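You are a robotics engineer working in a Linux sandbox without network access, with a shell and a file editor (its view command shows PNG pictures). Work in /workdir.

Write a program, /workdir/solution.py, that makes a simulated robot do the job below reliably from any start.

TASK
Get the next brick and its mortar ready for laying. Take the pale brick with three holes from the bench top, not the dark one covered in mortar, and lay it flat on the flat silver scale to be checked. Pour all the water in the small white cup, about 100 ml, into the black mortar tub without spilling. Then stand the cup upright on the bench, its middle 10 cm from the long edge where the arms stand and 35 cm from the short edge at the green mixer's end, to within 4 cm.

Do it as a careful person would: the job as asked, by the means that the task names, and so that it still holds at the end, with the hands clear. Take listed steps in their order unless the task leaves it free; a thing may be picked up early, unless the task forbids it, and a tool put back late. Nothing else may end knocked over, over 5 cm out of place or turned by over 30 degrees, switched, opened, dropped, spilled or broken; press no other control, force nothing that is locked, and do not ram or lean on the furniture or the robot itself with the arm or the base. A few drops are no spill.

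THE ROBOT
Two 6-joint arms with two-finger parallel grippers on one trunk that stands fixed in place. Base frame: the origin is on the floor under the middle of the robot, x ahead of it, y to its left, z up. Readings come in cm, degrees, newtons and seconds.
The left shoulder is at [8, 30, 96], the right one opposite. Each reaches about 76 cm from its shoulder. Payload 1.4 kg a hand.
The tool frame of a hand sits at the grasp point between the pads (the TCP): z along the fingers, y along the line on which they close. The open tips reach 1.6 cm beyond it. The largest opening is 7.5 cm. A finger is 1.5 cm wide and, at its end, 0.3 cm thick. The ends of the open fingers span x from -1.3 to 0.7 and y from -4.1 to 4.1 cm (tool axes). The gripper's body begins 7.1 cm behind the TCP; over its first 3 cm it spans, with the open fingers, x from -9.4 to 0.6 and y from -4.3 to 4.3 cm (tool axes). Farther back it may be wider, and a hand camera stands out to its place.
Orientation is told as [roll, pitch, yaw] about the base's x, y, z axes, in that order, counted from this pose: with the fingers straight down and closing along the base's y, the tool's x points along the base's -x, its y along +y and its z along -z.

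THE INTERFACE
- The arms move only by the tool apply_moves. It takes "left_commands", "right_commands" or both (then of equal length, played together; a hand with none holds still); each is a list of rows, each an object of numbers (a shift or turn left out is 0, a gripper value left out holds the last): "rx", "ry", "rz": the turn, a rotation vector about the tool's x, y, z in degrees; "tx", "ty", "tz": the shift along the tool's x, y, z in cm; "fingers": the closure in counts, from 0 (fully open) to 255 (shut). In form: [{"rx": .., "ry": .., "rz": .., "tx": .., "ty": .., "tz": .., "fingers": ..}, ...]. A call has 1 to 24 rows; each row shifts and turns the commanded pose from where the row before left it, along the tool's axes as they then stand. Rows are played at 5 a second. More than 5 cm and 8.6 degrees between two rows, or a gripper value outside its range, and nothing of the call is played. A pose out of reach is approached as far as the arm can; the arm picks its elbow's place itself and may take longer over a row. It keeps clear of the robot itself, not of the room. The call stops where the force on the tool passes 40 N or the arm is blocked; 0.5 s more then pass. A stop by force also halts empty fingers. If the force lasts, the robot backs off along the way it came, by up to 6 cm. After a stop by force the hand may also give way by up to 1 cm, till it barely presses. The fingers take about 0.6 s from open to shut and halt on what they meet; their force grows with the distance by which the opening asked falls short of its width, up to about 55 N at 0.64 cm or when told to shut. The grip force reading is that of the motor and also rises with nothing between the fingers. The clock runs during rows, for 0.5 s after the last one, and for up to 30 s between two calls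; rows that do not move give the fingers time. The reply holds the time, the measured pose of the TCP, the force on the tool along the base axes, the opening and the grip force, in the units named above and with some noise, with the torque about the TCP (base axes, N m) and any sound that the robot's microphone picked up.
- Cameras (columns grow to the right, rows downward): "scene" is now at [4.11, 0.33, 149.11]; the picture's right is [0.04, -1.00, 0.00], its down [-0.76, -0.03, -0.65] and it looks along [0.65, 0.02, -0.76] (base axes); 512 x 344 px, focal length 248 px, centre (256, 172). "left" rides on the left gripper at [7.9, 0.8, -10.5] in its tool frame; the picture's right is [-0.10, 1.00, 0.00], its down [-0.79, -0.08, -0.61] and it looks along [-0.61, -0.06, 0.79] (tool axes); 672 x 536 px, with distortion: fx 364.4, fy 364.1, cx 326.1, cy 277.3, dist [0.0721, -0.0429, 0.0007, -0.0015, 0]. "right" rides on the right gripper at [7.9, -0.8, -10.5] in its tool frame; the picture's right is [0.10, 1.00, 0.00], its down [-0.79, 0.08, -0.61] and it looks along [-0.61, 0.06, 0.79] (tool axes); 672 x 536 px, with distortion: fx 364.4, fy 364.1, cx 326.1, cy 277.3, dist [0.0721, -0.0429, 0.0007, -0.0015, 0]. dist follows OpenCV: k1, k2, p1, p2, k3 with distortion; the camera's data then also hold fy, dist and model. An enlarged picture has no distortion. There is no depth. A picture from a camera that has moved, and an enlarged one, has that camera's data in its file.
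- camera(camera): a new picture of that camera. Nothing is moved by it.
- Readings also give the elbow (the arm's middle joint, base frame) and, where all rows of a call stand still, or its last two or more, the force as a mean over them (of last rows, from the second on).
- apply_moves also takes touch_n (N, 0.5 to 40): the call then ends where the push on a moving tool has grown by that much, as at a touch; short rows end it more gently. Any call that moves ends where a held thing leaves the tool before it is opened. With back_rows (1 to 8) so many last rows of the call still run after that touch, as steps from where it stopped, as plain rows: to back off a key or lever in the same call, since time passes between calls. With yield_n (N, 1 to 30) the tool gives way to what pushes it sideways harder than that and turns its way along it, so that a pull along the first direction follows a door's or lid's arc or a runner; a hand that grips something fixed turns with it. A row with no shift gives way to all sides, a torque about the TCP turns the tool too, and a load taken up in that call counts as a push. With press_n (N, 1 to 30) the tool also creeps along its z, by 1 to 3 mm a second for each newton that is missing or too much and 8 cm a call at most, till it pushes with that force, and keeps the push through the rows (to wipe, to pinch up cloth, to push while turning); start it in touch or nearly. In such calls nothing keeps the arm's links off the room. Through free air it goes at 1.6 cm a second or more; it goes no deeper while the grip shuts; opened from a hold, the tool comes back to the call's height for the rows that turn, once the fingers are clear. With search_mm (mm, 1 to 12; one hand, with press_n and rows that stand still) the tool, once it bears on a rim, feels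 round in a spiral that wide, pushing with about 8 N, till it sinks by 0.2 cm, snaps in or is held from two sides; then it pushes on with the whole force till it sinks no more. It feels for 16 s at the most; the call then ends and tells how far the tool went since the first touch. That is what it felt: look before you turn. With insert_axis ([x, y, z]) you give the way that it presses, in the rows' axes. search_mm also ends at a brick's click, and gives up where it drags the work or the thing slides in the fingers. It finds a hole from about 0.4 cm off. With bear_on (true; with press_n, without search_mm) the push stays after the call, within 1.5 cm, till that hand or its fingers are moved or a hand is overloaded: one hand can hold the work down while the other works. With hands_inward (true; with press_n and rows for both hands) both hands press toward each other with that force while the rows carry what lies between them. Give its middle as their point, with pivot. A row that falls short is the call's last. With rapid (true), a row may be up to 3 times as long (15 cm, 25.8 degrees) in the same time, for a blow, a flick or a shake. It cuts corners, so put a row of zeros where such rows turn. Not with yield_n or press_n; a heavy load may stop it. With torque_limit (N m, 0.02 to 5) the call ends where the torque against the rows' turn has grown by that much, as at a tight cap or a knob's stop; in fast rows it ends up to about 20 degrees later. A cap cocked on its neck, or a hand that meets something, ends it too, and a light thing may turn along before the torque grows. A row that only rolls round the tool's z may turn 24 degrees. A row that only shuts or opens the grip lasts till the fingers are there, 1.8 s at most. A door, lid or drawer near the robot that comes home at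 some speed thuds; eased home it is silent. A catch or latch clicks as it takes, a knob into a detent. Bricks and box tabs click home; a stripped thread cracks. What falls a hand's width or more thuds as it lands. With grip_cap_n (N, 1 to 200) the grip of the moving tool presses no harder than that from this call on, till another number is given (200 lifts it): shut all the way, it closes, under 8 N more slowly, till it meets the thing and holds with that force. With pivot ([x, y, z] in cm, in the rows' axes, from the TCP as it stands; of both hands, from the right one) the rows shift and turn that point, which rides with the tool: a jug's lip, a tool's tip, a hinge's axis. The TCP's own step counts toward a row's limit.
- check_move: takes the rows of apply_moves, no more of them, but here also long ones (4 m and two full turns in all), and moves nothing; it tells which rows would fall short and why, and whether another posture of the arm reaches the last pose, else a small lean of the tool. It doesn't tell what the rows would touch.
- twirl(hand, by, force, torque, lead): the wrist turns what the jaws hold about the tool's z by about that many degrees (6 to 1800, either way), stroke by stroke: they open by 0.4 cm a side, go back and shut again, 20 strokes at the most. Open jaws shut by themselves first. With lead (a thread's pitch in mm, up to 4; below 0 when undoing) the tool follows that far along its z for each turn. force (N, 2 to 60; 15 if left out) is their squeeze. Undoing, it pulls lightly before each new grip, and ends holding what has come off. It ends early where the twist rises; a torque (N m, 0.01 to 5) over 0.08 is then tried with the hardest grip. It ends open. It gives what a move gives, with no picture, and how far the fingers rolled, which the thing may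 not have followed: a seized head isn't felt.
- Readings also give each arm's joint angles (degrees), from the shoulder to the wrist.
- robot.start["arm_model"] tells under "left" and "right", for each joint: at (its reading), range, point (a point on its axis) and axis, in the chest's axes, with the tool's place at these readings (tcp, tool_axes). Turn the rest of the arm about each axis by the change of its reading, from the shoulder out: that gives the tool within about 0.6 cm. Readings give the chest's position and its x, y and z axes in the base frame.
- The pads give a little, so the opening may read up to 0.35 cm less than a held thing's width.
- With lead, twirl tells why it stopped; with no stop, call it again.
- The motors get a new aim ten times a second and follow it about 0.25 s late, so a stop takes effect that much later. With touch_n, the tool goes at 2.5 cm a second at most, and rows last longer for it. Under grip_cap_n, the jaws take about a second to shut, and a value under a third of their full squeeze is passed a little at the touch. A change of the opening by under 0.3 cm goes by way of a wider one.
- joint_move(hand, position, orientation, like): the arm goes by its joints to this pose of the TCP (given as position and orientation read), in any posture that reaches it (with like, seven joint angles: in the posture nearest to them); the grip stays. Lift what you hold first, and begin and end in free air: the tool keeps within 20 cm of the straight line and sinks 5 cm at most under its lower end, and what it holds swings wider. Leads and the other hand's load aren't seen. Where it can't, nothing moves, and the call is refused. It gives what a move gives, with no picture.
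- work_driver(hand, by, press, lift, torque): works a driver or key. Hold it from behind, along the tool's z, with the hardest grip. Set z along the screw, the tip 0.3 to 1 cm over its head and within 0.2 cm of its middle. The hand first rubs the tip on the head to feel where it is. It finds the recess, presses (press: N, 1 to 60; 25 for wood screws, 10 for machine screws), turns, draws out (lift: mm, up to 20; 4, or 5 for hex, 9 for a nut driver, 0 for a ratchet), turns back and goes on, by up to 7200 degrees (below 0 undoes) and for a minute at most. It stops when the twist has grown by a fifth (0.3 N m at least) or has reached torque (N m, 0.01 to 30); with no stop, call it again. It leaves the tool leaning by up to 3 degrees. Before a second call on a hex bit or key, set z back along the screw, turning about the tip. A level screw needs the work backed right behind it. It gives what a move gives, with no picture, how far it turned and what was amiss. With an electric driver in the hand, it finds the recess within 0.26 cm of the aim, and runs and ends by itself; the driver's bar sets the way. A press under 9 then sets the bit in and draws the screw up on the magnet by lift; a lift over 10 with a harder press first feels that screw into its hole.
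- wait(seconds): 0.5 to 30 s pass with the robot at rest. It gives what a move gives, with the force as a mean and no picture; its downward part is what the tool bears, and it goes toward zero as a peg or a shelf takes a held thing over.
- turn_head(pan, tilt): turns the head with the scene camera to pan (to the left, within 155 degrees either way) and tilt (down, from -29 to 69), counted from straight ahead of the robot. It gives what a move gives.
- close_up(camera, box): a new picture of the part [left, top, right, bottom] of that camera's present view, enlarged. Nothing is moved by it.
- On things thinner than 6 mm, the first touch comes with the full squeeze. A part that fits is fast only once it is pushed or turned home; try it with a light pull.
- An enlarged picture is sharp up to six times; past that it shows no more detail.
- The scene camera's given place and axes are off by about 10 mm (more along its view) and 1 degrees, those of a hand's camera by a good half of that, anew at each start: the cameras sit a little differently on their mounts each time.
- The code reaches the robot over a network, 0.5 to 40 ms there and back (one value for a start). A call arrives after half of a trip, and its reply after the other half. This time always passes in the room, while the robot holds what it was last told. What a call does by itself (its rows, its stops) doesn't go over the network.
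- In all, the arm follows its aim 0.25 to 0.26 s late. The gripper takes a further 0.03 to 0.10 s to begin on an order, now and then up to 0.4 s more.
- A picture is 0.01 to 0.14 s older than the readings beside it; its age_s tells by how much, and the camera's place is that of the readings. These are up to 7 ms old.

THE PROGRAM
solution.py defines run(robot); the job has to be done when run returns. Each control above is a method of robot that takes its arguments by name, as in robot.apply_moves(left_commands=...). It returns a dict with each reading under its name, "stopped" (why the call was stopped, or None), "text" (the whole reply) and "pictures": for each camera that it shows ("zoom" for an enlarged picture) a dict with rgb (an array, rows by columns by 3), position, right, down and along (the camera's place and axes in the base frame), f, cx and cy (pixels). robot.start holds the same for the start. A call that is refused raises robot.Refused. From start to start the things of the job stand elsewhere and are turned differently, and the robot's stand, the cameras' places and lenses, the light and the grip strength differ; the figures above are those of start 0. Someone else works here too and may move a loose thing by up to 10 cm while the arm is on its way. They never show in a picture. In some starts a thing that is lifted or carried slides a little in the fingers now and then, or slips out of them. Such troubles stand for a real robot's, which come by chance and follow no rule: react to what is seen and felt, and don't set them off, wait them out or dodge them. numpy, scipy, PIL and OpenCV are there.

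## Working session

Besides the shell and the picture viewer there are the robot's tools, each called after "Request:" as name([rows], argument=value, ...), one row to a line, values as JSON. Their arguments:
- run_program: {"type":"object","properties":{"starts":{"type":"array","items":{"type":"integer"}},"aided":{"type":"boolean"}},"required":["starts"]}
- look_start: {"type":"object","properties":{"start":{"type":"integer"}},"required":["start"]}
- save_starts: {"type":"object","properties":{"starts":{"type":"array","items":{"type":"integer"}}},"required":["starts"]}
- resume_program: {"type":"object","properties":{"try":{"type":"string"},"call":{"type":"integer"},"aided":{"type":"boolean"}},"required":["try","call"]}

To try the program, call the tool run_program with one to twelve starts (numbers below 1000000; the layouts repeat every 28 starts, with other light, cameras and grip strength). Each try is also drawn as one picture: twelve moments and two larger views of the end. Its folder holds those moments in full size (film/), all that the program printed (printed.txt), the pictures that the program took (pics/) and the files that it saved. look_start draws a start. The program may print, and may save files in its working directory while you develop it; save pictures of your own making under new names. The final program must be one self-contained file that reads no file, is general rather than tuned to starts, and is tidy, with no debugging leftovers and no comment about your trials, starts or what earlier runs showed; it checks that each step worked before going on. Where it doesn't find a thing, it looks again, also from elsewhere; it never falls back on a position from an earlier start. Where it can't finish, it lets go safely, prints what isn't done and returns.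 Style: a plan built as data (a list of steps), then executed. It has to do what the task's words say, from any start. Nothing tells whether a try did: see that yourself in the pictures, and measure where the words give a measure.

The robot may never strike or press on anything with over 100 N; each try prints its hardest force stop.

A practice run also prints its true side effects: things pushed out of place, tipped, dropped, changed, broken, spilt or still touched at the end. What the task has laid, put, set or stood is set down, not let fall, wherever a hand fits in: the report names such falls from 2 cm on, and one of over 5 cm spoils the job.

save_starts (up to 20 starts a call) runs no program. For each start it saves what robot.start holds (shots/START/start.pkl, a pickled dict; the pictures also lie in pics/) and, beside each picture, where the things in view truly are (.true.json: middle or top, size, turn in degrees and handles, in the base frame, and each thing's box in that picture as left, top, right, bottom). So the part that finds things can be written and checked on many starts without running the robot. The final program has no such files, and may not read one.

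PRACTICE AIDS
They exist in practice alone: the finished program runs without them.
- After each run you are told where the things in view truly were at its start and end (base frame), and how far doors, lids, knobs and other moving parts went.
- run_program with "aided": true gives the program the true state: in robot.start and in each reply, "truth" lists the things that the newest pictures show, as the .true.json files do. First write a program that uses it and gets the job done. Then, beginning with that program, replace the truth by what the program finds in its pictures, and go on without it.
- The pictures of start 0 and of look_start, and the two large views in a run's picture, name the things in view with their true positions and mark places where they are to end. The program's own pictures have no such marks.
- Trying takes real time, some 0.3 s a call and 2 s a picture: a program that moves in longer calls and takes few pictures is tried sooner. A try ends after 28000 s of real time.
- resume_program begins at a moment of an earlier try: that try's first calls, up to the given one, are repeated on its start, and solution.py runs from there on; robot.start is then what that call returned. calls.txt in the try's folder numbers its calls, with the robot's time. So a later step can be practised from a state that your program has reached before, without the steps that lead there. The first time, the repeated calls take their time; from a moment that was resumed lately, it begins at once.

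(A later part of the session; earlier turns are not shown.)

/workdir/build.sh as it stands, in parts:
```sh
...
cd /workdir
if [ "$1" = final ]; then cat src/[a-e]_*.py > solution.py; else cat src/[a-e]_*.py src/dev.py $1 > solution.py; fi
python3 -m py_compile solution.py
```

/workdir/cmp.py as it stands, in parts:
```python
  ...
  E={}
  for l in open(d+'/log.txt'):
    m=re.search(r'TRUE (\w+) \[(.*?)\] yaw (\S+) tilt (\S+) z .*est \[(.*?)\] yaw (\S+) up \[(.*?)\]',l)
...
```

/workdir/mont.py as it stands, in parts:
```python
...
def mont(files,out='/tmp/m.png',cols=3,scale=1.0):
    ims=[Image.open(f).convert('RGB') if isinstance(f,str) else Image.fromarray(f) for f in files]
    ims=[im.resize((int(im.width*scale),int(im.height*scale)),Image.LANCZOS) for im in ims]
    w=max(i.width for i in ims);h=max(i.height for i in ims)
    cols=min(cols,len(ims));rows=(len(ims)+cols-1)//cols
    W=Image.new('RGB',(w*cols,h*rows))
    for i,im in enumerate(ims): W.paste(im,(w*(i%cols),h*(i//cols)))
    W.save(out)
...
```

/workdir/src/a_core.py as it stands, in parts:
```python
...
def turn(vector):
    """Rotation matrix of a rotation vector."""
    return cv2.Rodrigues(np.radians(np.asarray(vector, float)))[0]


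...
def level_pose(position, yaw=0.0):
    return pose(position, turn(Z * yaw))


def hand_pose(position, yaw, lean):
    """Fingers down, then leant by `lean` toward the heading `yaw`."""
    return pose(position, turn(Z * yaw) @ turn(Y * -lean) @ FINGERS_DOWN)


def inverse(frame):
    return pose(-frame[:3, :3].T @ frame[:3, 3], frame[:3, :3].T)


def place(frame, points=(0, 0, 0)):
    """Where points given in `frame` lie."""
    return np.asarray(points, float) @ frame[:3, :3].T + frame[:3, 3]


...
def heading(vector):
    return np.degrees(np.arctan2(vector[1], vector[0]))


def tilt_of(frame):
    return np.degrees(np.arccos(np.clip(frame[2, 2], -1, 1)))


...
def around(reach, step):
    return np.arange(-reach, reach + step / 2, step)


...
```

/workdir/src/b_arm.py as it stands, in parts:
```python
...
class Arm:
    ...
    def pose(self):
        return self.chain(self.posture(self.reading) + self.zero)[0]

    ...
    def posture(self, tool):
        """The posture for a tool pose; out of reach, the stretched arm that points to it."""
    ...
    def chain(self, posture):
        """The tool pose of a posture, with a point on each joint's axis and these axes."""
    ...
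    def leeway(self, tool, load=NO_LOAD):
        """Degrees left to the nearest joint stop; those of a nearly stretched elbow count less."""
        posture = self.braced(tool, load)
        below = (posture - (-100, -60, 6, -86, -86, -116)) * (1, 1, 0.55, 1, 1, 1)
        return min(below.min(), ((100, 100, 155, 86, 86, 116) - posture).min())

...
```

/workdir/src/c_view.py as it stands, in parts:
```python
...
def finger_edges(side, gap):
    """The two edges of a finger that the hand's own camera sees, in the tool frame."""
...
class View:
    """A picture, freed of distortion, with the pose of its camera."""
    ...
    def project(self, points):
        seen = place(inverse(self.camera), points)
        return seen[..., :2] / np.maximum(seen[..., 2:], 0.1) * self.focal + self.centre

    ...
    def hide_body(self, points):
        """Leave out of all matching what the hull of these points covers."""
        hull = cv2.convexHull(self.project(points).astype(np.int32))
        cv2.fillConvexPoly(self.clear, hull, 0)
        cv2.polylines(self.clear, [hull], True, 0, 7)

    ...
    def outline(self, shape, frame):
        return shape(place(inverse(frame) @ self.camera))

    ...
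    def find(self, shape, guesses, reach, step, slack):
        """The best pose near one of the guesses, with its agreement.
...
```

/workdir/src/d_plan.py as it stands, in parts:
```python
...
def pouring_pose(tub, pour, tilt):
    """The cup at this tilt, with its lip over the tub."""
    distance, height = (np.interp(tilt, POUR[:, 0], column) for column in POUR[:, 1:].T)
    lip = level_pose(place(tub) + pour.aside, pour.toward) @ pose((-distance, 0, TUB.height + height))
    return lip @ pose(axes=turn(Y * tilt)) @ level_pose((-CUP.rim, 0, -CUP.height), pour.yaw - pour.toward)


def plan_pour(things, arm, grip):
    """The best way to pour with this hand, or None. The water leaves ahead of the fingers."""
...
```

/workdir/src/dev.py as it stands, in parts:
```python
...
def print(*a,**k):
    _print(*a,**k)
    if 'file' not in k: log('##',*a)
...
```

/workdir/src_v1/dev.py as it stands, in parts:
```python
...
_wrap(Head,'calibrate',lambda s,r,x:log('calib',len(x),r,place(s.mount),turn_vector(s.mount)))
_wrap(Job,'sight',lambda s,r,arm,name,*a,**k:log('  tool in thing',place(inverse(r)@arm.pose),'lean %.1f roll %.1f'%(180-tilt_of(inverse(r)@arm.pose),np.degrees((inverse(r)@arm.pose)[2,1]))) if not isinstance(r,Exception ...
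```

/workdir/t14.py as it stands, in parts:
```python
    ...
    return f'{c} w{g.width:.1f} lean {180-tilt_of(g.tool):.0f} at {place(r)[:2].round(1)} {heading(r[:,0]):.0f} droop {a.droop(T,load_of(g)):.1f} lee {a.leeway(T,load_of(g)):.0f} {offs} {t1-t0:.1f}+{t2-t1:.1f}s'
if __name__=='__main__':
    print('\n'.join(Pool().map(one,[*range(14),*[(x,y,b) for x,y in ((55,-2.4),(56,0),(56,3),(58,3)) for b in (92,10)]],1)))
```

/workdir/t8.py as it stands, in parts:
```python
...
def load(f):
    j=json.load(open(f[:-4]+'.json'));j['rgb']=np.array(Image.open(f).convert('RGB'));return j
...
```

Request:
resume_program(try="036_start18", call=150, aided=true)

```text
start 18: the program ran to its end; ended at 220 s after 1 calls; force stops 0; side effects: dosing cup is still touched; picture: runs/038_start18/film.png
truly, at the start (base frame, cm): chipped brick middle [55.2, -38.2, 90.8], turned -61.0 degrees; kitchen scale middle [56.0, -15.0, 88.9], turned -90.0 degrees; dosing cup middle [45.7, 9.6, 92.3], turned -81.0 degrees; mortar tub middle [60.0, 5.0, 92.8], turned -90.0 degrees; bench front strip top [50.5, -28.0, 88.0], turned -90.0 degrees; gauging trowel middle [48.0, -80.5, 90.8], turned -90.0 degrees; top tool chest drawer middle [55.2, 11.5, 64.6], slid to 0.0 (shut 0.0, open 37.5)
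truly, at the end (base frame, cm): chipped brick middle [54.9, -15.8, 92.6], turned -61.0 degrees; kitchen scale middle [56.0, -15.0, 88.9], turned -90.0 degrees; dosing cup middle [61.2, 12.6, 104.8], turned -88.0 degrees; mortar tub middle [60.0, 5.0, 92.8], turned -90.0 degrees; bench front strip top [50.5, -28.0, 88.0], turned -90.0 degrees; measuring jug middle [73.0, 13.0, 95.2], turned 90.0 degrees; mixer switch middle [71.6, 41.0, 115.7], turned to -60.0 degrees (shut -60.0, open 60.0); gauging trowel middle [48.0, -80.5, 90.8], turned -90.0 degrees; mixing bowl middle [79.0, 41.0, 96.5], turned -90.0 degrees; mixer head middle [87.5, 41.0, 118.0], slid to 0.0 (shut 0.0, open 17.0); top tool chest drawer middle [55.2, 11.5, 64.6], slid to 0.0 (shut 0.0, open 37.5); plasticiser pump middle [102.8, 9.0, 108.5], slid to -0.0 (shut 0.0, open 1.3); mortar mixer plug middle [104.6, 23.0, 99.5], turned -90.0 degrees
truly, parts that move: top tool chest drawer slides from 0 (shut) to 375 (open) mm: 0 at the start, 0 to 0 on the way, 0 at the end; belt direction switch turns from -35 (shut) to 35 (open) degrees: -35 at the start, -35 to -35 on the way, -35 at the end; belt speed switch turns from -35 (shut) to 35 (open) degrees: -35 at the start, -35 to -35 on the way, -35 at the end; emergency stop slides from 0 (shut) to 7 (open) mm: 0 at the start, 0 to 0 on the way, 0 at the end; feed power switch turns from 0 (shut) to 90 (open) degrees: 90 at the start, 90 to 90 on the way, 90 at the end; second tool chest drawer slides from 0 (shut) to 375 (open) mm: 0 at the start, 0 to 0 on the way, 0 at the end; mixer switch turns from -60 (shut) to 60 (open) degrees: -60 at the start, -60 to -60 on the way, -60 at the end; mixer paddle turns from 0 (shut) to 360 (open) degrees: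 -0 at the start, -0 to -0 on the way, -0 at the end
None [('left_position', [62.57, 12.07, 104.5]), ('left_orientation', [-1.2, -47.7, -33.5]), ('left_wrist_force', [-3.1, 1.3, -3.2]), ('left_wrist_torque', [-0.04, -0.05, -0.02]), ('left_finger_gap', 5.82), ('left_grip_force', 19.3), ('left_joint angles', [14.3, 54.4, 0.0, 19.1, 60.8, 74.8, -13.2]), ('left_elbow', [28.64, 24.04, 111.58])]
[]
{'name': 'dosing cup', 'centre': [61.2, 12.6, 104.7], 'size': [6.6, 6.4, 8.5], 'yaw': -88.0, 'tilt': 4, 'foot_top_z': [100.2, 109.3]}
{'name': 'mortar tub', 'centre': [60.0, 5.0, 92.8], 'size': [16.4, 16.0, 9.5], 'yaw': -90.0, 'tilt': 0, 'foot_top_z': [88.0, 97.5]}
```

Request:
resume_program(try="036_start18", call=152, aided=true)

```text
start 18: the program ran to its end; ended at 224 s after 1 calls; force stops 0; side effects: dosing cup is still touched; picture: runs/039_start18/film.png
truly, at the start (base frame, cm): chipped brick middle [55.2, -38.2, 90.8], turned -61.0 degrees; kitchen scale middle [56.0, -15.0, 88.9], turned -90.0 degrees; dosing cup middle [45.7, 9.6, 92.3], turned -81.0 degrees; mortar tub middle [60.0, 5.0, 92.8], turned -90.0 degrees; bench front strip top [50.5, -28.0, 88.0], turned -90.0 degrees; gauging trowel middle [48.0, -80.5, 90.8], turned -90.0 degrees; top tool chest drawer middle [55.2, 11.5, 64.6], slid to 0.0 (shut 0.0, open 37.5)
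truly, at the end (base frame, cm): chipped brick middle [54.9, -15.8, 92.6], turned -61.0 degrees; kitchen scale middle [56.0, -15.0, 88.9], turned -90.0 degrees; dosing cup middle [59.2, 13.6, 102.5], turned -86.0 degrees; mortar tub middle [60.0, 5.0, 92.8], turned -90.0 degrees; bench front strip top [50.5, -28.0, 88.0], turned -90.0 degrees; measuring jug middle [73.0, 13.0, 95.2], turned 90.0 degrees; mixer switch middle [71.6, 41.0, 115.7], turned to -60.0 degrees (shut -60.0, open 60.0); gauging trowel middle [48.0, -80.5, 90.8], turned -90.0 degrees; mixer paddle middle [79.0, 41.0, 97.7], turned to -0.0 degrees (shut 0.0, open 360.0); mixing bowl middle [79.0, 41.0, 96.5], turned -90.0 degrees; top tool chest drawer middle [55.2, 11.5, 64.6], slid to 0.0 (shut 0.0, open 37.5); mixer head middle [87.5, 41.0, 118.0], slid to 0.0 (shut 0.0, open 17.0); plasticiser pump middle [102.8, 9.0, 108.5], slid to -0.0 (shut 0.0, open 1.3)
truly, parts that move: top tool chest drawer slides from 0 (shut) to 375 (open) mm: 0 at the start, 0 to 0 on the way, 0 at the end; mixer switch turns from -60 (shut) to 60 (open) degrees: -60 at the start, -60 to -60 on the way, -60 at the end; mixer head slides from 0 (shut) to 170 (open) mm: 0 at the start, 0 to 0 on the way, 0 at the end; plasticiser pump slides from 0 (shut) to 13 (open) mm: -0 at the start, -0 to -0 on the way, -0 at the end; mixer paddle turns from 0 (shut) to 360 (open) degrees: -0 at the start, -0 to -0 on the way, -0 at the end
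None [('left_position', [60.49, 13.28, 102.5]), ('left_orientation', [25.3, -30.2, -50.5]), ('left_wrist_force', [0.6, 0.4, -0.5]), ('left_wrist_torque', [-0.06, -0.01, -0.01]), ('left_finger_gap', 5.81), ('left_grip_force', 18.7), ('left_joint angles', [21.5, 54.8, 0.0, 19.6, 67.8, 98.8, -25.1]), ('left_elbow', [27.84, 21.24, 111.38])]
[]
{'name': 'dosing cup', 'centre': [59.2, 13.6, 102.5], 'size': [6.6, 6.4, 8.5], 'yaw': -86.0, 'tilt': 24, 'foot_top_z': [97.0, 108.1]}
{'name': 'mortar tub', 'centre': [60.0, 5.0, 92.8], 'size': [16.4, 16.0, 9.5], 'yaw': -90.0, 'tilt': 0, 'foot_top_z': [88.0, 97.5]}
```

Request:
resume_program(try="036_start18", call=161, aided=true)

```text
start 18: the program ran to its end; ended at 233 s after 1 calls; force stops 0; side effects: dosing cup is still touched; picture: runs/040_start18/film.png
truly, at the start (base frame, cm): chipped brick middle [55.2, -38.2, 90.8], turned -61.0 degrees; kitchen scale middle [56.0, -15.0, 88.9], turned -90.0 degrees; dosing cup middle [45.7, 9.6, 92.3], turned -81.0 degrees; mortar tub middle [60.0, 5.0, 92.8], turned -90.0 degrees; bench front strip top [50.5, -28.0, 88.0], turned -90.0 degrees; gauging trowel middle [48.0, -80.5, 90.8], turned -90.0 degrees; top tool chest drawer middle [55.2, 11.5, 64.6], slid to 0.0 (shut 0.0, open 37.5)
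truly, at the end (base frame, cm): chipped brick middle [54.9, -15.8, 92.6], turned -61.0 degrees; kitchen scale middle [56.0, -15.0, 88.9], turned -90.0 degrees; dosing cup middle [59.2, 13.6, 102.4], turned -87.0 degrees; mortar tub middle [60.0, 5.0, 92.8], turned -90.0 degrees; bench front strip top [50.5, -28.0, 88.0], turned -90.0 degrees; measuring jug middle [73.0, 13.0, 95.2], turned 90.0 degrees; gauging trowel middle [48.0, -80.5, 90.8], turned -90.0 degrees; mixer switch middle [71.6, 41.0, 115.7], turned to -60.0 degrees (shut -60.0, open 60.0); mixer paddle middle [79.0, 41.0, 97.7], turned to -0.0 degrees (shut 0.0, open 360.0); mixing bowl middle [79.0, 41.0, 96.5], turned -90.0 degrees; top tool chest drawer middle [55.2, 11.5, 64.6], slid to 0.0 (shut 0.0, open 37.5); mixer head middle [87.5, 41.0, 118.0], slid to 0.0 (shut 0.0, open 17.0); plasticiser pump middle [102.8, 9.0, 108.5], slid to -0.0 (shut 0.0, open 1.3)
truly, parts that move: top tool chest drawer slides from 0 (shut) to 375 (open) mm: 0 at the start, 0 to 0 on the way, 0 at the end; mixer switch turns from -60 (shut) to 60 (open) degrees: -60 at the start, -60 to -60 on the way, -60 at the end; mixer head slides from 0 (shut) to 170 (open) mm: 0 at the start, 0 to 0 on the way, 0 at the end; plasticiser pump slides from 0 (shut) to 13 (open) mm: -0 at the start, -0 to -0 on the way, -0 at the end; mixer paddle turns from 0 (shut) to 360 (open) degrees: -0 at the start, -0 to -0 on the way, -0 at the end
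None [('left_position', [60.88, 13.19, 102.66]), ('left_orientation', [25.6, -31.3, -51.2]), ('left_wrist_force', [0.0, -0.4, -2.0]), ('left_wrist_torque', [0.03, -0.1, 0.02]), ('left_finger_gap', 5.88), ('left_grip_force', 17.5), ('left_joint angles', [21.3, 53.5, 0.0, 22.4, 65.2, 98.1, -25.6]), ('left_elbow', [27.54, 21.44, 111.88])]
[]
{'name': 'dosing cup', 'centre': [59.2, 13.6, 102.4], 'size': [6.6, 6.4, 8.5], 'yaw': -87.0, 'tilt': 26, 'foot_top_z': [96.9, 107.9]}
{'name': 'mortar tub', 'centre': [60.0, 5.0, 92.8], 'size': [16.4, 16.0, 9.5], 'yaw': -90.0, 'tilt': 0, 'foot_top_z': [88.0, 97.5]}
```

```bash
cd /workdir && cat > t20.py <<'E'
import sys,json,glob,numpy as np,cv2
from PIL import Image
exec(''.join(open(f).read() for f in sorted(glob.glob('src/[a-e]_*.py'))))
np.set_printoptions(precision=2,suppress=True,linewidth=200)
def pic(f):
    d=json.load(open(f[:-4]+'.json'));d['rgb']=np.array(Image.open(f).convert('RGB'));return d
NOM={'left':pose((7.9,.8,-10.5),Rotation.from_matrix(np.array([[-.1,1,0],[-.79,-.08,-.61],[-.61,-.06,.79]]).T).as_matrix()),
     'right':pose((7.9,-.8,-10.5),Rotation.from_matrix(np.array([[.1,1,0],[-.79,.08,-.61],[-.61,.06,.79]]).T).as_matrix())}
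def mount(f,side):
    v=View(pic(f));v.camera=NOM[side]
    fr,sc=v.find(fingers_outline,[pose()],(2,2,2),.25,[.6]*3+[.5]*3)
    return inverse(fr)@v.camera
if __name__=='__main__':
    d=sys.argv[1];side='left'
    fs=[f for f in sorted(glob.glob(f'{d}/pics/*_{side}.png'))[1:]]
    M=mount(fs[0],side);tool=CUP_GRIP.tool;outs=[]
    for f in fs:
        n=int(f.split('/')[-1][:3])
        if not int(sys.argv[2])<=n<=int(sys.argv[3]): continue
        v=View(pic(f));T=v.camera@inverse(NOM[side]);v.camera=M
        for s in(-1,1): v.hide_body(np.vstack(finger_edges(s,6.0)))
        gs=[pose(axes=turn(Y*a))@inverse(tool) for a in sorted(around(33,3),key=abs)]
        seen,sc=v.find(cup_outline,gs,(1.5,.25,2.5),.25,(1,1,1,3,3,0))
        seen=seen@level_pose(Z*0,heading((inverse(seen)@gs[0])[:,1])-90)
        if sc>.5: tool=inverse(seen)
        t=inverse(seen)
        print(n,'%.2f'%sc,place(t),'lean %.1f roll %.1f'%(180-tilt_of(t),np.degrees(t[2,1])),'tcp',place(T),'cup centre',place(T@seen,Z*4.3),'tilt %.1f'%tilt_of(T@seen))
        im=v.rgb.clip(0,255).astype(np.uint8).copy()
        for p in v.project(place(seen,v.outline(cup_outline,seen)[:,0])): cv2.circle(im,tuple(map(int,p)),2,(255,0,0),-1)
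        cv2.putText(im,str(n),(10,40),0,1.2,(255,0,0),2)
        Image.fromarray(im).save(f'/tmp/o{n}.png');outs.append(f'/tmp/o{n}.png')
    from mont import mont
    mont(outs[:16],cols=4,scale=.55)
E
python3 t20.py runs/036_start18 160 207
```

```text
160 0.82 [ 0.26 -0.02  5.5 ] lean 60.1 roll -0.4 tcp [45.77 29.32 92.22] cup centre [45.46 29.35 91.03] tilt 2.6
162 0.80 [ 0.28 -0.02  5.49] lean 59.4 roll -0.5 tcp [ 45.8   29.44 104.13] cup centre [ 45.43  29.47 102.96] tilt 4.1
164 0.78 [ 0.28 -0.01  5.49] lean 59.4 roll -0.6 tcp [ 46.17  29.35 105.49] cup centre [ 45.85  29.36 104.31] tilt 1.9
167 0.79 [ 0.61 -0.12  5.4 ] lean 54.1 roll -1.3 tcp [ 51.16  23.97 105.77] cup centre [ 50.68  24.19 104.62] tilt 4.7
170 0.81 [ 0.66 -0.11  5.38] lean 53.1 roll -1.5 tcp [ 52.26  23.45 105.67] cup centre [ 51.64  23.7  104.59] tilt 0.2
172 0.78 [ 0.65 -0.09  5.4 ] lean 53.2 roll -1.7 tcp [ 57.25  18.07 104.91] cup centre [ 56.65  18.43 103.84] tilt 2.3
174 0.88 [ 0.75 -0.1   5.13] lean 50.1 roll -1.0 tcp [ 62.54  12.31 104.92] cup centre [ 61.98  12.79 104.07] tilt 1.7
176 0.83 [ 0.82 -0.12  5.09] lean 49.0 roll -0.7 tcp [ 62.38  12.1  102.69] cup centre [ 61.72  12.67 101.94] tilt 4.1
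179 0.85 [ 0.68 -0.12  4.74] lean 46.7 roll -0.3 tcp [ 62.56  12.1  104.58] cup centre [ 62.08  12.57 104.12] tilt 1.3
181 0.83 [ 0.71 -0.09  4.72] lean 46.3 roll -1.2 tcp [ 60.48  13.38 102.11] cup centre [ 59.96  14.   101.92] tilt 26.5
184 0.82 [ 0.71 -0.08  4.72] lean 46.3 roll -1.3 tcp [ 60.32  13.44 102.28] cup centre [ 59.8   14.06 102.1 ] tilt 26.8
186 0.82 [ 0.55 -0.06  4.8 ] lean 48.8 roll -1.8 tcp [ 60.51  13.27 103.64] cup centre [ 60.1   13.83 103.36] tilt 28.2
188 0.78 [ 0.65 -0.06  4.76] lean 47.4 roll -1.7 tcp [ 61.01  12.97 102.49] cup centre [ 60.53  13.57 102.25] tilt 26.4
191 0.79 [ 0.68 -0.07  4.74] lean 46.9 roll -1.5 tcp [ 60.65  13.31 102.88] cup centre [ 60.15  13.91 102.66] tilt 25.9
192 0.81 [ 0.58 -0.06  4.8 ] lean 48.8 roll -1.9 tcp [ 60.71  13.26 103.15] cup centre [ 60.27  13.83 102.86] tilt 27.1
194 0.88 [ 0.65 -0.07  4.75] lean 47.1 roll -1.2 tcp [ 61.68  15.25 104.85] cup centre [ 61.18  15.64 104.37] tilt 2.9
196 0.84 [ 0.72 -0.1   4.71] lean 46.2 roll -0.7 tcp [ 59.86  15.77 102.78] cup centre [ 59.26  16.22 102.41] tilt 5.5
198 0.86 [ 0.58 -0.08  4.8 ] lean 48.6 roll -1.2 tcp [ 60.84  15.65 103.41] cup centre [ 60.35  16.05 102.96] tilt 5.1
200 0.84 [ 0.66 -0.12  4.75] lean 46.8 roll -0.6 tcp [ 56.13  19.93 103.97] cup centre [ 55.55  20.28 103.52] tilt 0.9
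203 0.78 [ 0.72 -0.09  4.71] lean 46.0 roll -1.3 tcp [ 51.4   24.69 104.77] cup centre [ 50.71  24.92 104.36] tilt 0.5
205 0.77 [ 0.73 -0.09  4.7 ] lean 46.0 roll -1.2 tcp [ 46.8   29.08 104.98] cup centre [ 46.07  29.17 104.59] tilt 1.3
207 0.80 [ 0.59 -0.08  4.8 ] lean 48.8 roll -1.5 tcp [45.56 29.4  93.57] cup centre [44.95 29.48 93.1 ] tilt 2.5
```

View /tmp/m.png

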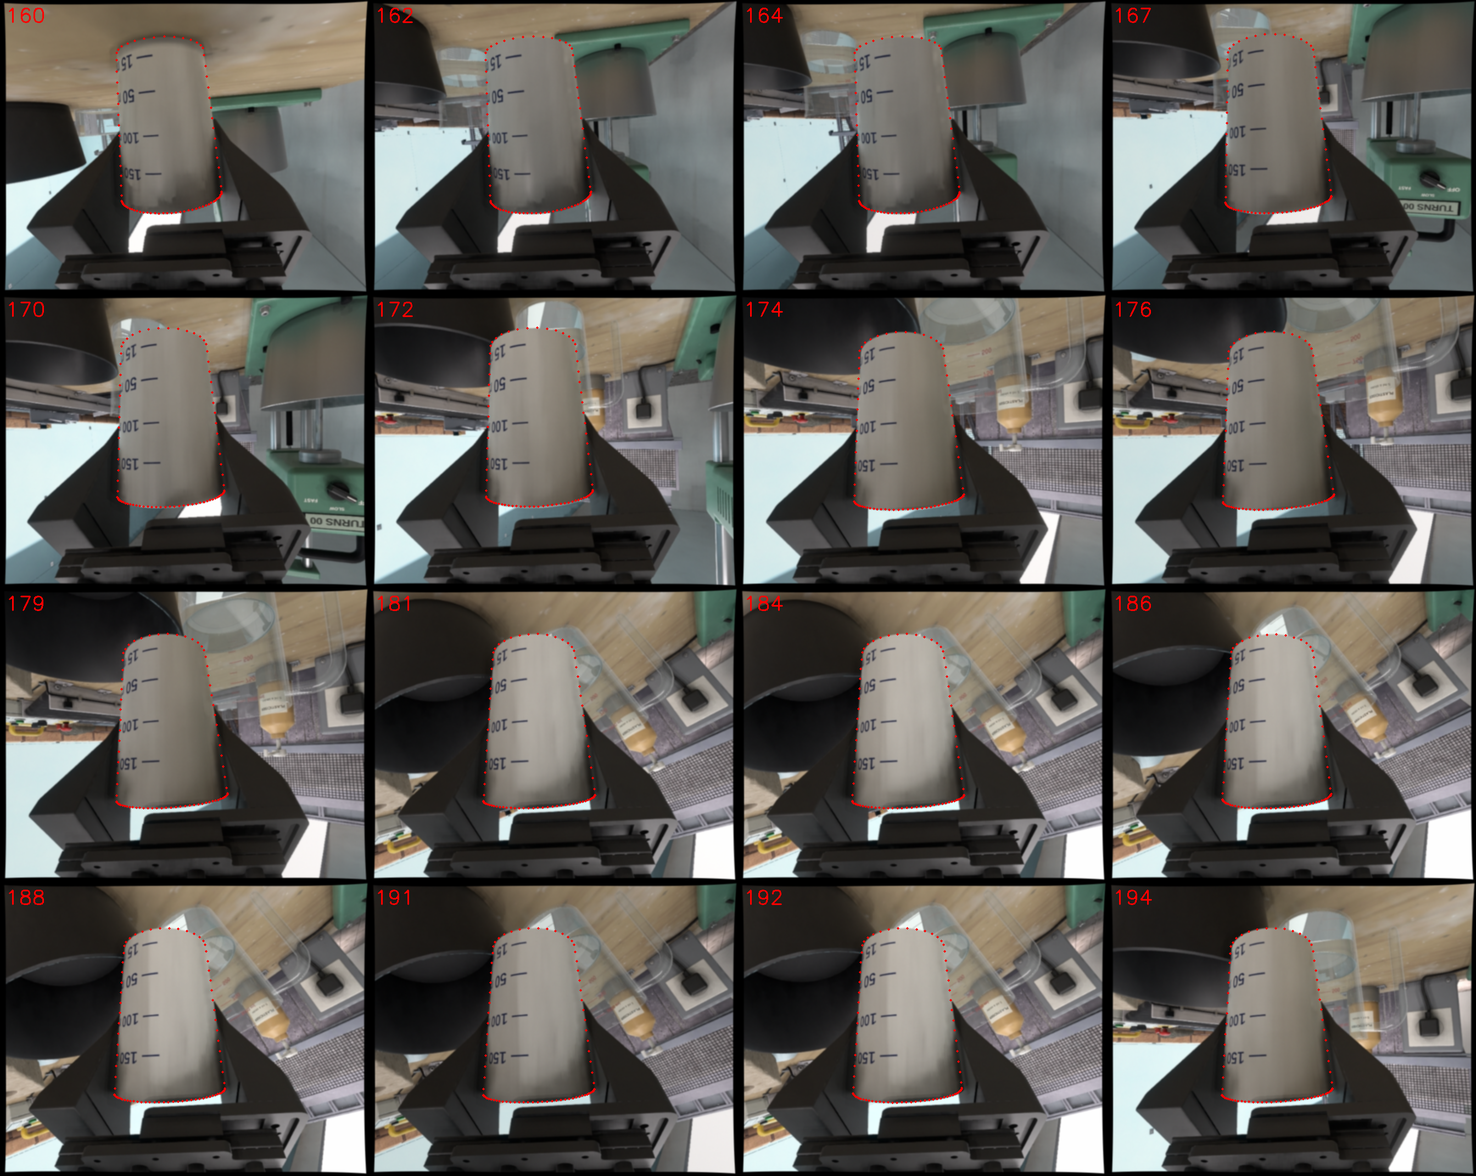

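```bash
cd /workdir && cat > t21.py <<'E'
from t20 import *
import pickle,types
st=pickle.load(open(sorted(glob.glob('shots/*/start.pkl'))[0],'rb'))
arm=Arm(types.SimpleNamespace(start=st),'left')
print(arm.posture(arm.reading),st['left_joint angles'],arm.links,st['arm_model']['left']['range'])
for p,o,j in [([62.57,12.07,104.5],[-1.2,-47.7,-33.5],[14.3,54.4,0.0,19.1,60.8,74.8,-13.2]),([60.49,13.28,102.5],[25.3,-30.2,-50.5],[21.5,54.8,0.0,19.6,67.8,98.8,-25.1]),([60.88,13.19,102.66],[25.6,-31.3,-51.2],[21.3,53.5,0.0,22.4,65.2,98.1,-25.6])]:
    arm.reply={'left_position':p,'left_orientation':o};print(arm.posture(arm.reading),j,arm.leeway(arm.reading))
tub=level_pose((60,5,88))
things=dict(tub=tub,brick=level_pose((54.9,-15.8,89.7),-61),scale=level_pose((56,-15,88),0),cup=level_pose((45.5,29.3,88)),corner=level_pose((37.5,55,88)))
for lean,x,z in((60,0,5.7),(59.4,.28,5.5),(53,.65,5.4),(49,.8,5.1),(46.3,.7,4.72)):
    g=CUP_GRIP._replace(tool=hand_pose((x,0,z),0,lean))
    if lean>55: way=plan_pour(things,arm,g)
    print(lean,way,'replan',plan_pour(things,arm,g))
    for t in(0,26,43,64,86,112):
        T=pouring_pose(tub,way,t)@g.tool;q=arm.posture(T)
        print('   ',t,place(T),q,'%.1f'%arm.leeway(T),place(arm.chain(q)[0])-place(T))
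E
python3 t21.py
```

```text
[  0.26   7.93 104.46  67.31   0.3   -0.16] [-0.3, 7.9, 0.0, 118.2, 53.6, 90.3, -0.2] [26.4  25.22  7.4 ] [[-148.0, 173.0], [-88.0, 118.0], [0.0, 0.0], [2.0, 175.0], [-88.0, 88.0], [2.0, 178.0], [-118.0, 118.0]]
[-14.31  54.6    4.87  74.75 -15.24 -13.25] [14.3, 54.4, 0.0, 19.1, 60.8, 74.8, -13.2] -0.6223336060567239
[-21.48  54.78   5.95  81.52   8.81 -25.1 ] [21.5, 54.8, 0.0, 19.6, 67.8, 98.8, -25.1] -0.02992170167356565
[-21.25  53.71   8.16  79.24   8.07 -25.52] [21.3, 53.5, 0.0, 22.4, 65.2, 98.1, -25.6] 1.1877253836783102
60 Pour(yaw=np.float64(-34.85112605446959), toward=np.float64(-99.85112605446959), aside=array([ 0., -0., -0.])) replan Pour(yaw=np.float64(-34.85112605446959), toward=np.float64(-99.85112605446959), aside=array([ 0., -0., -0.]))
    0 [ 61.32  12.62 107.2 ] [-12.95  30.48  49.28  42.13 -18.84 -11.36] 23.8 [0. 0. 0.]
    26 [ 61.29  12.45 107.42] [-20.25  35.37  37.17  55.07   1.93 -28.6 ] 17.1 [ 0.  0. -0.]
    43 [ 61.22  12.   107.15] [-25.26  38.49  33.95  57.41  16.21 -38.52] 15.4 [0. 0. 0.]
    64 [ 61.06  11.12 106.55] [-30.86  41.75  35.27  54.05  33.45 -51.24] 16.1 [ 0.  0. -0.]
    86 [ 60.81   9.65 106.15] [-35.62  44.89  40.44  43.26  50.12 -67.95] 18.9 [-0.  0. -0.]
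    112 [ 60.42   7.44 107.28] [ -39.19   47.33   51.06   12.91   65.26 -102.26] 13.7 [0. 0. 0.]
59.4 Pour(yaw=np.float64(-34.85112605446959), toward=np.float64(-99.85112605446959), aside=array([ 0., -0., -0.])) replan Pour(yaw=np.float64(-34.85112605446959), toward=np.float64(-99.85112605446959), aside=array([ 0., -0., -0.]))
    0 [ 61.55  12.46 107.  ] [-13.14  31.67  47.45  43.35 -18.57 -11.46] 22.8 [ 0. -0. -0.]
    26 [ 61.54  12.39 107.19] [-20.32  36.77  35.07  56.3    2.27 -28.54] 16.0 [ 0. -0.  0.]
    43 [ 61.47  12.01 106.92] [-25.23  39.92  31.81  58.6   16.56 -38.4 ] 14.2 [0. 0. 0.]
    64 [ 61.33  11.2  106.36] [-30.72  43.05  33.37  55.04  33.81 -51.1 ] 15.1 [ 0.  0. -0.]
    86 [ 61.09   9.8  106.01] [-35.38  45.93  38.99  43.85  50.49 -67.91] 18.1 [ 0. -0. -0.]
    112 [ 60.71   7.63 107.25] [ -38.87   48.06   50.22   12.46   65.55 -102.82] 13.2 [ 0. -0.  0.]
53 Pour(yaw=np.float64(-34.85112605446959), toward=np.float64(-99.85112605446959), aside=array([ 0., -0., -0.])) replan Pour(yaw=np.float64(-14.851126054469592), toward=np.float64(50.14887394553041), aside=array([-1.81,  0.84,  0.  ]))
    0 [ 61.86  12.24 106.9 ] [-13.93  40.89  27.93  60.07 -16.57 -12.96] 12.1 [0. 0. 0.]
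    26 [ 61.85  12.23 107.03] [-21.34  54.27   0.    79.58   6.05 -27.45] -3.3 [-0.18  0.07 -0.14]
    43 [ 61.8   11.9  106.74] [-26.22  56.2    0.    79.75  21.16 -35.94] -3.3 [-0.4  0.2 -0.3]
    64 [ 61.67  11.16 106.17] [-31.5   60.44   0.    76.62  39.22 -47.32] -3.3 [-0.14  0.09 -0.1 ]
    86 [ 61.44   9.83 105.85] [-35.8   56.18  20.81  56.56  56.65 -63.91] 8.1 [ 0. -0.  0.]
    112 [ 61.07   7.72 107.14] [ -38.77   53.55   44.16    8.42   71.64 -107.14] 8.9 [ 0. -0. -0.]
49 Pour(yaw=np.float64(-34.85112605446959), toward=np.float64(-99.85112605446959), aside=array([ 0., -0., -0.])) replan None
    0 [ 61.98  12.16 106.6 ] [-14.39  54.7    0.    78.15 -15.3  -13.75] -3.3 [-0.05  0.01 -0.04]
    26 [ 62.    12.28 106.74] [-21.78  54.75   0.    82.72   8.18 -26.69] -3.3 [-1.29  0.51 -0.98]
    43 [ 61.96  12.04 106.48] [-26.57  56.83   0.    82.77  23.69 -34.31] -3.3 [-1.46  0.73 -1.06]
    64 [ 61.84  11.38 105.99] [-31.67  61.18   0.    79.65  42.21 -44.76] -3.3 [-1.16  0.72 -0.75]
    86 [ 61.62  10.1  105.77] [-35.75  67.1    0.    69.92  60.17 -60.96] -3.3 [-0.31  0.22 -0.16]
    112 [ 61.26   7.99 107.19] [ -38.45   56.73   41.      3.48   75.1  -111.87] 4.1 [ 0. -0.  0.]
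46.3 Pour(yaw=np.float64(-34.85112605446959), toward=np.float64(-99.85112605446959), aside=array([ 0., -0., -0.])) replan None
    0 [ 61.9   12.22 106.22] [-14.62  54.93   0.    80.6  -14.48 -14.28] -3.3 [-0.7   0.18 -0.51]
    26 [ 61.95  12.5  106.41] [-21.93  55.11   0.    84.83   9.48 -26.2 ] -3.3 [-1.86  0.75 -1.4 ]
    43 [ 61.92  12.34 106.23] [-26.63  57.23   0.    84.85  25.24 -33.23] -3.3 [-2.01  1.01 -1.45]
    64 [ 61.82  11.75 105.86] [-31.62  61.59   0.    81.88  44.05 -42.99] -3.3 [-1.71  1.05 -1.09]
    86 [ 61.6   10.49 105.78] [-35.58  67.43   0.    72.18  62.39 -58.75] -3.3 [-0.83  0.59 -0.42]
    112 [ 61.22   8.34 107.37] [ -38.16   58.29   40.03   -1.94   77.29 -116.57] -0.6 [ 0. -0. -0.]
```

```bash
cd /workdir && grep -H "SLID cup" runs/0[23]*/log.txt | sed 's/  */ /g; s/runs\///; s/\/log.txt//' | cut -c1-130 | tail -70; ls runs/0[23]*/log.txt | wc -l; python3 t20.py runs/036_start18 109 127;  python3 t20.py runs/036_start18 238 275
```

```text
028_start58: SLID cup [0.29 0.06 5.89] lean 60.3 roll 1.0 t 119.0 at [42.72 -9.7 88.01] 
029_start84: SLID cup [ 0.32 -0.02 5.85] lean 61.0 roll -0.7 t 110.8 at [43.71 12.34 87.9 ] 
029_start89: SLID cup [ 0.34 -0.02 5.69] lean 60.7 roll -0.2 t 153.1 at [41.07 8.25 87.93] 
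029_start91: SLID cup [ 0.28 -0. 5.6 ] lean 60.5 roll -0.5 t 119.7 at [41.37 1.43 87.96] 
029_start91: SLID cup [ 0.04 -0.01 5.53] lean 53.2 roll -0.1 t 153.7 at [ 54.76 20.89 102.11] 
030_start117: SLID cup [ 0.34 -0.07 5.94] lean 60.4 roll -0.9 t 117.7 at [41.12 7.94 87.95] 
030_start93: SLID cup [ 0.34 -0.05 5.71] lean 60.2 roll -0.3 t 142.8 at [43.39 11.38 87.94] 
031_start112: SLID cup [ 0.43 -0.01 5.93] lean 60.6 roll -0.6 t 149.4 at [43.69 12.12 87.9 ] 
031_start112: SLID cup [0.64 0.14 5.69] lean 55.9 roll 1.7 t 195.9 at [ 60.31 19.82 100.84] 
031_start119: SLID cup [ 0.42 -0. 5.95] lean 60.9 roll 0.4 t 166.8 at [40. 2.16 87.98] 
031_start119: SLID cup [ 0.29 -0.05 5.87] lean 53.6 roll -0.4 t 198.5 at [ 59.45 -9.54 103.51] 
031_start121: SLID cup [ 0.5 -0.07 5.9 ] lean 60.9 roll -0.7 t 155.4 at [43.25 11.2 87.99] 
033_start87: SLID cup [ 0.24 -0.02 5.51] lean 61.4 roll -0.4 t 112.7 at [40.55 8.47 87.9 ] 
033_start92: SLID cup [0.39 0.01 5.71] lean 60.2 roll -0.3 t 114.0 at [46.77 0.1 88. ] 
033_start92: SLID cup [0.63 0.05 5.65] lean 56.6 roll -0.1 t 124.2 at [ 54.18 -4.28 103.02] 
033_start92: SLID cup [0.54 0.02 5.51] lean 50.6 roll 0.4 t 139.0 at [ 51.35 -6.34 102.34] 
033_start92: SLID cup [0.85 0.05 5.04] lean 49.3 roll 1.8 t 166.3 at [ 51.04 7.43 102.02] 
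033_start92: SLID cup [ 0.74 -0.04 4.66] lean 49.2 roll 1.2 t 178.7 at [ 48.98 19.14 101.86] 
033_start95: SLID cup [ 0.36 -0. 5.84] lean 60.3 roll -0.3 t 108.1 at [43.69 9.92 87.93] 
033_start95: SLID cup [ 0.79 -0.03 5.72] lean 52.7 roll -1.3 t 114.3 at [ 43.86 9.9 101.88] 
033_start95: SLID cup [ 0.56 -0.03 5.82] lean 56.8 roll -1.2 t 116.6 at [ 43.47 9.98 101.37] 
033_start95: SLID cup [ 0.43 -0.04 5.74] lean 56.5 roll -0.9 t 163.9 at [ 47.03 39.87 101.21] 
033_start96: SLID cup [0.27 0.02 5.94] lean 61.9 roll -0.6 t 104.1 at [43.51 20.48 87.96] 
033_start96: SLID cup [0.42 0.01 5.91] lean 57.9 roll -0.5 t 132.5 at [ 52.27 -0.34 103.34] 
033_start97: SLID cup [0.19 0.01 5.37] lean 59.7 roll 0.6 t 114.5 at [44.58 -3.84 87.99] 
035_start118: SLID cup [ 0.41 -0.01 5.77] lean 60.7 roll -0.5 t 119.0 at [46.18 19. 87.88] 
035_start168: SLID cup [ 0.33 -0.03 5.7 ] lean 60.3 roll -0.9 t 137.2 at [43.53 12.16 87.9 ] 
035_start72: SLID cup [ 0.43 -0.08 5.72] lean 60.2 roll -0.8 t 151.4 at [46.88 17.44 87.94] 
037_start18: SLID cup [ 0.11 -0.07 5.4 ] lean 60.5 roll -0.3 t 122.8 at [45.94 9.56 87.96] 
39
109 0.86 [ 0.14 -0.03  5.44] lean 60.7 roll -0.1 tcp [46.7   9.83 92.39] cup centre [46.55  9.94 91.26] tilt 2.2
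112 0.91 [-0.26 -0.01  5.81] lean 49.2 roll 1.1 tcp [ 46.64   9.99 104.01] cup centre [ 47.03   9.76 102.54] tilt 7.6
114 0.95 [-0.28  0.01  5.81] lean 49.5 roll 1.0 tcp [ 46.45   9.93 106.98] cup centre [ 46.69   9.79 105.46] tilt 0.3
116 0.87 [-0.29  0.    5.82] lean 49.6 roll 1.0 tcp [ 46.56   9.92 106.52] cup centre [ 46.79   9.8  104.99] tilt 1.0
120 0.83 [-0.3   0.01  5.82] lean 49.7 roll 1.2 tcp [ 46.27  16.06 105.58] cup centre [ 46.49  15.99 104.05] tilt 2.5
122 0.88 [-0.19  0.02  5.78] lean 48.4 roll 1.0 tcp [ 45.76  22.89 106.45] cup centre [ 45.95  22.85 104.97] tilt 0.6
124 0.83 [-0.18 -0.    5.75] lean 48.8 roll 1.1 tcp [ 45.17  29.28 106.28] cup centre [ 45.32  29.27 104.83] tilt 1.4
127 0.75 [-0.26  0.04  5.81] lean 49.1 roll 0.5 tcp [44.64 29.32 95.11] cup centre [44.85 29.3  93.6 ] tilt 1.8
238 0.83 [0.18 0.03 5.42] lean 60.9 roll 0.0 tcp [45.74 29.08 92.14] cup centre [45.48 29.06 91.03] tilt 3.7
240 0.82 [0.23 0.04 5.4 ] lean 59.6 roll -0.3 tcp [ 45.61  29.23 104.02] cup centre [ 45.33  29.21 102.93] tilt 3.1
242 0.80 [0.24 0.04 5.4 ] lean 59.2 roll -0.3 tcp [ 46.    29.06 105.71] cup centre [ 45.73  29.02 104.62] tilt 1.3
245 0.75 [0.25 0.08 5.39] lean 58.5 roll -0.8 tcp [ 51.23  23.78 105.59] cup centre [ 50.93  23.75 104.5 ] tilt 1.4
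247 0.83 [0.18 0.06 5.4 ] lean 59.8 roll -0.3 tcp [ 57.12  18.02 105.3 ] cup centre [ 56.89  18.04 104.21] tilt 2.4
250 0.85 [0.23 0.04 5.41] lean 59.5 roll 0.0 tcp [ 62.29  12.64 104.93] cup centre [ 62.04  12.74 103.82] tilt 2.1
252 0.91 [0.21 0.04 5.42] lean 60.2 roll -0.2 tcp [ 61.89  12.66 104.57] cup centre [ 61.71  13.23 103.6 ] tilt 26.3
255 0.85 [0.14 0.04 5.43] lean 61.8 roll -0.2 tcp [ 61.78  12.25 104.4 ] cup centre [ 61.69  13.06 103.61] tilt 43.6
258 0.90 [0.2  0.04 5.42] lean 60.3 roll -0.1 tcp [ 61.69  11.33 104.  ] cup centre [ 61.68  12.37 103.55] tilt 63.1
261 0.88 [0.25 0.04 5.4 ] lean 59.6 roll -0.1 tcp [ 61.56   9.97 104.16] cup centre [ 61.52  11.1  104.15] tilt 85.5
263 0.83 [0.3  0.03 5.38] lean 58.2 roll 0.1 tcp [ 61.42   7.7  105.6 ] cup centre [ 61.35   8.7  106.09] tilt 111.2
266 0.87 [0.2  0.04 5.42] lean 59.8 roll -0.2 tcp [ 62.34  12.44 103.92] cup centre [ 62.07  12.57 102.82] tilt 4.7
268 0.85 [0.22 0.04 5.4 ] lean 59.0 roll -0.1 tcp [ 57.66  14.76 104.89] cup centre [ 57.41  14.82 103.8 ] tilt 2.2
271 0.80 [0.43 0.14 5.32] lean 59.2 roll 0.9 tcp [ 53.1   17.57 105.29] cup centre [ 52.62  17.58 104.29] tilt 1.9
273 0.78 [0.49 0.16 5.29] lean 57.7 roll 0.6 tcp [ 49.09  19.94 105.39] cup centre [ 48.58  19.89 104.4 ] tilt 0.2
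275 0.90 [0.43 0.13 5.31] lean 59.1 roll 1.1 tcp [48.17 19.99 94.29] cup centre [47.69 19.96 93.29] tilt 1.5
```

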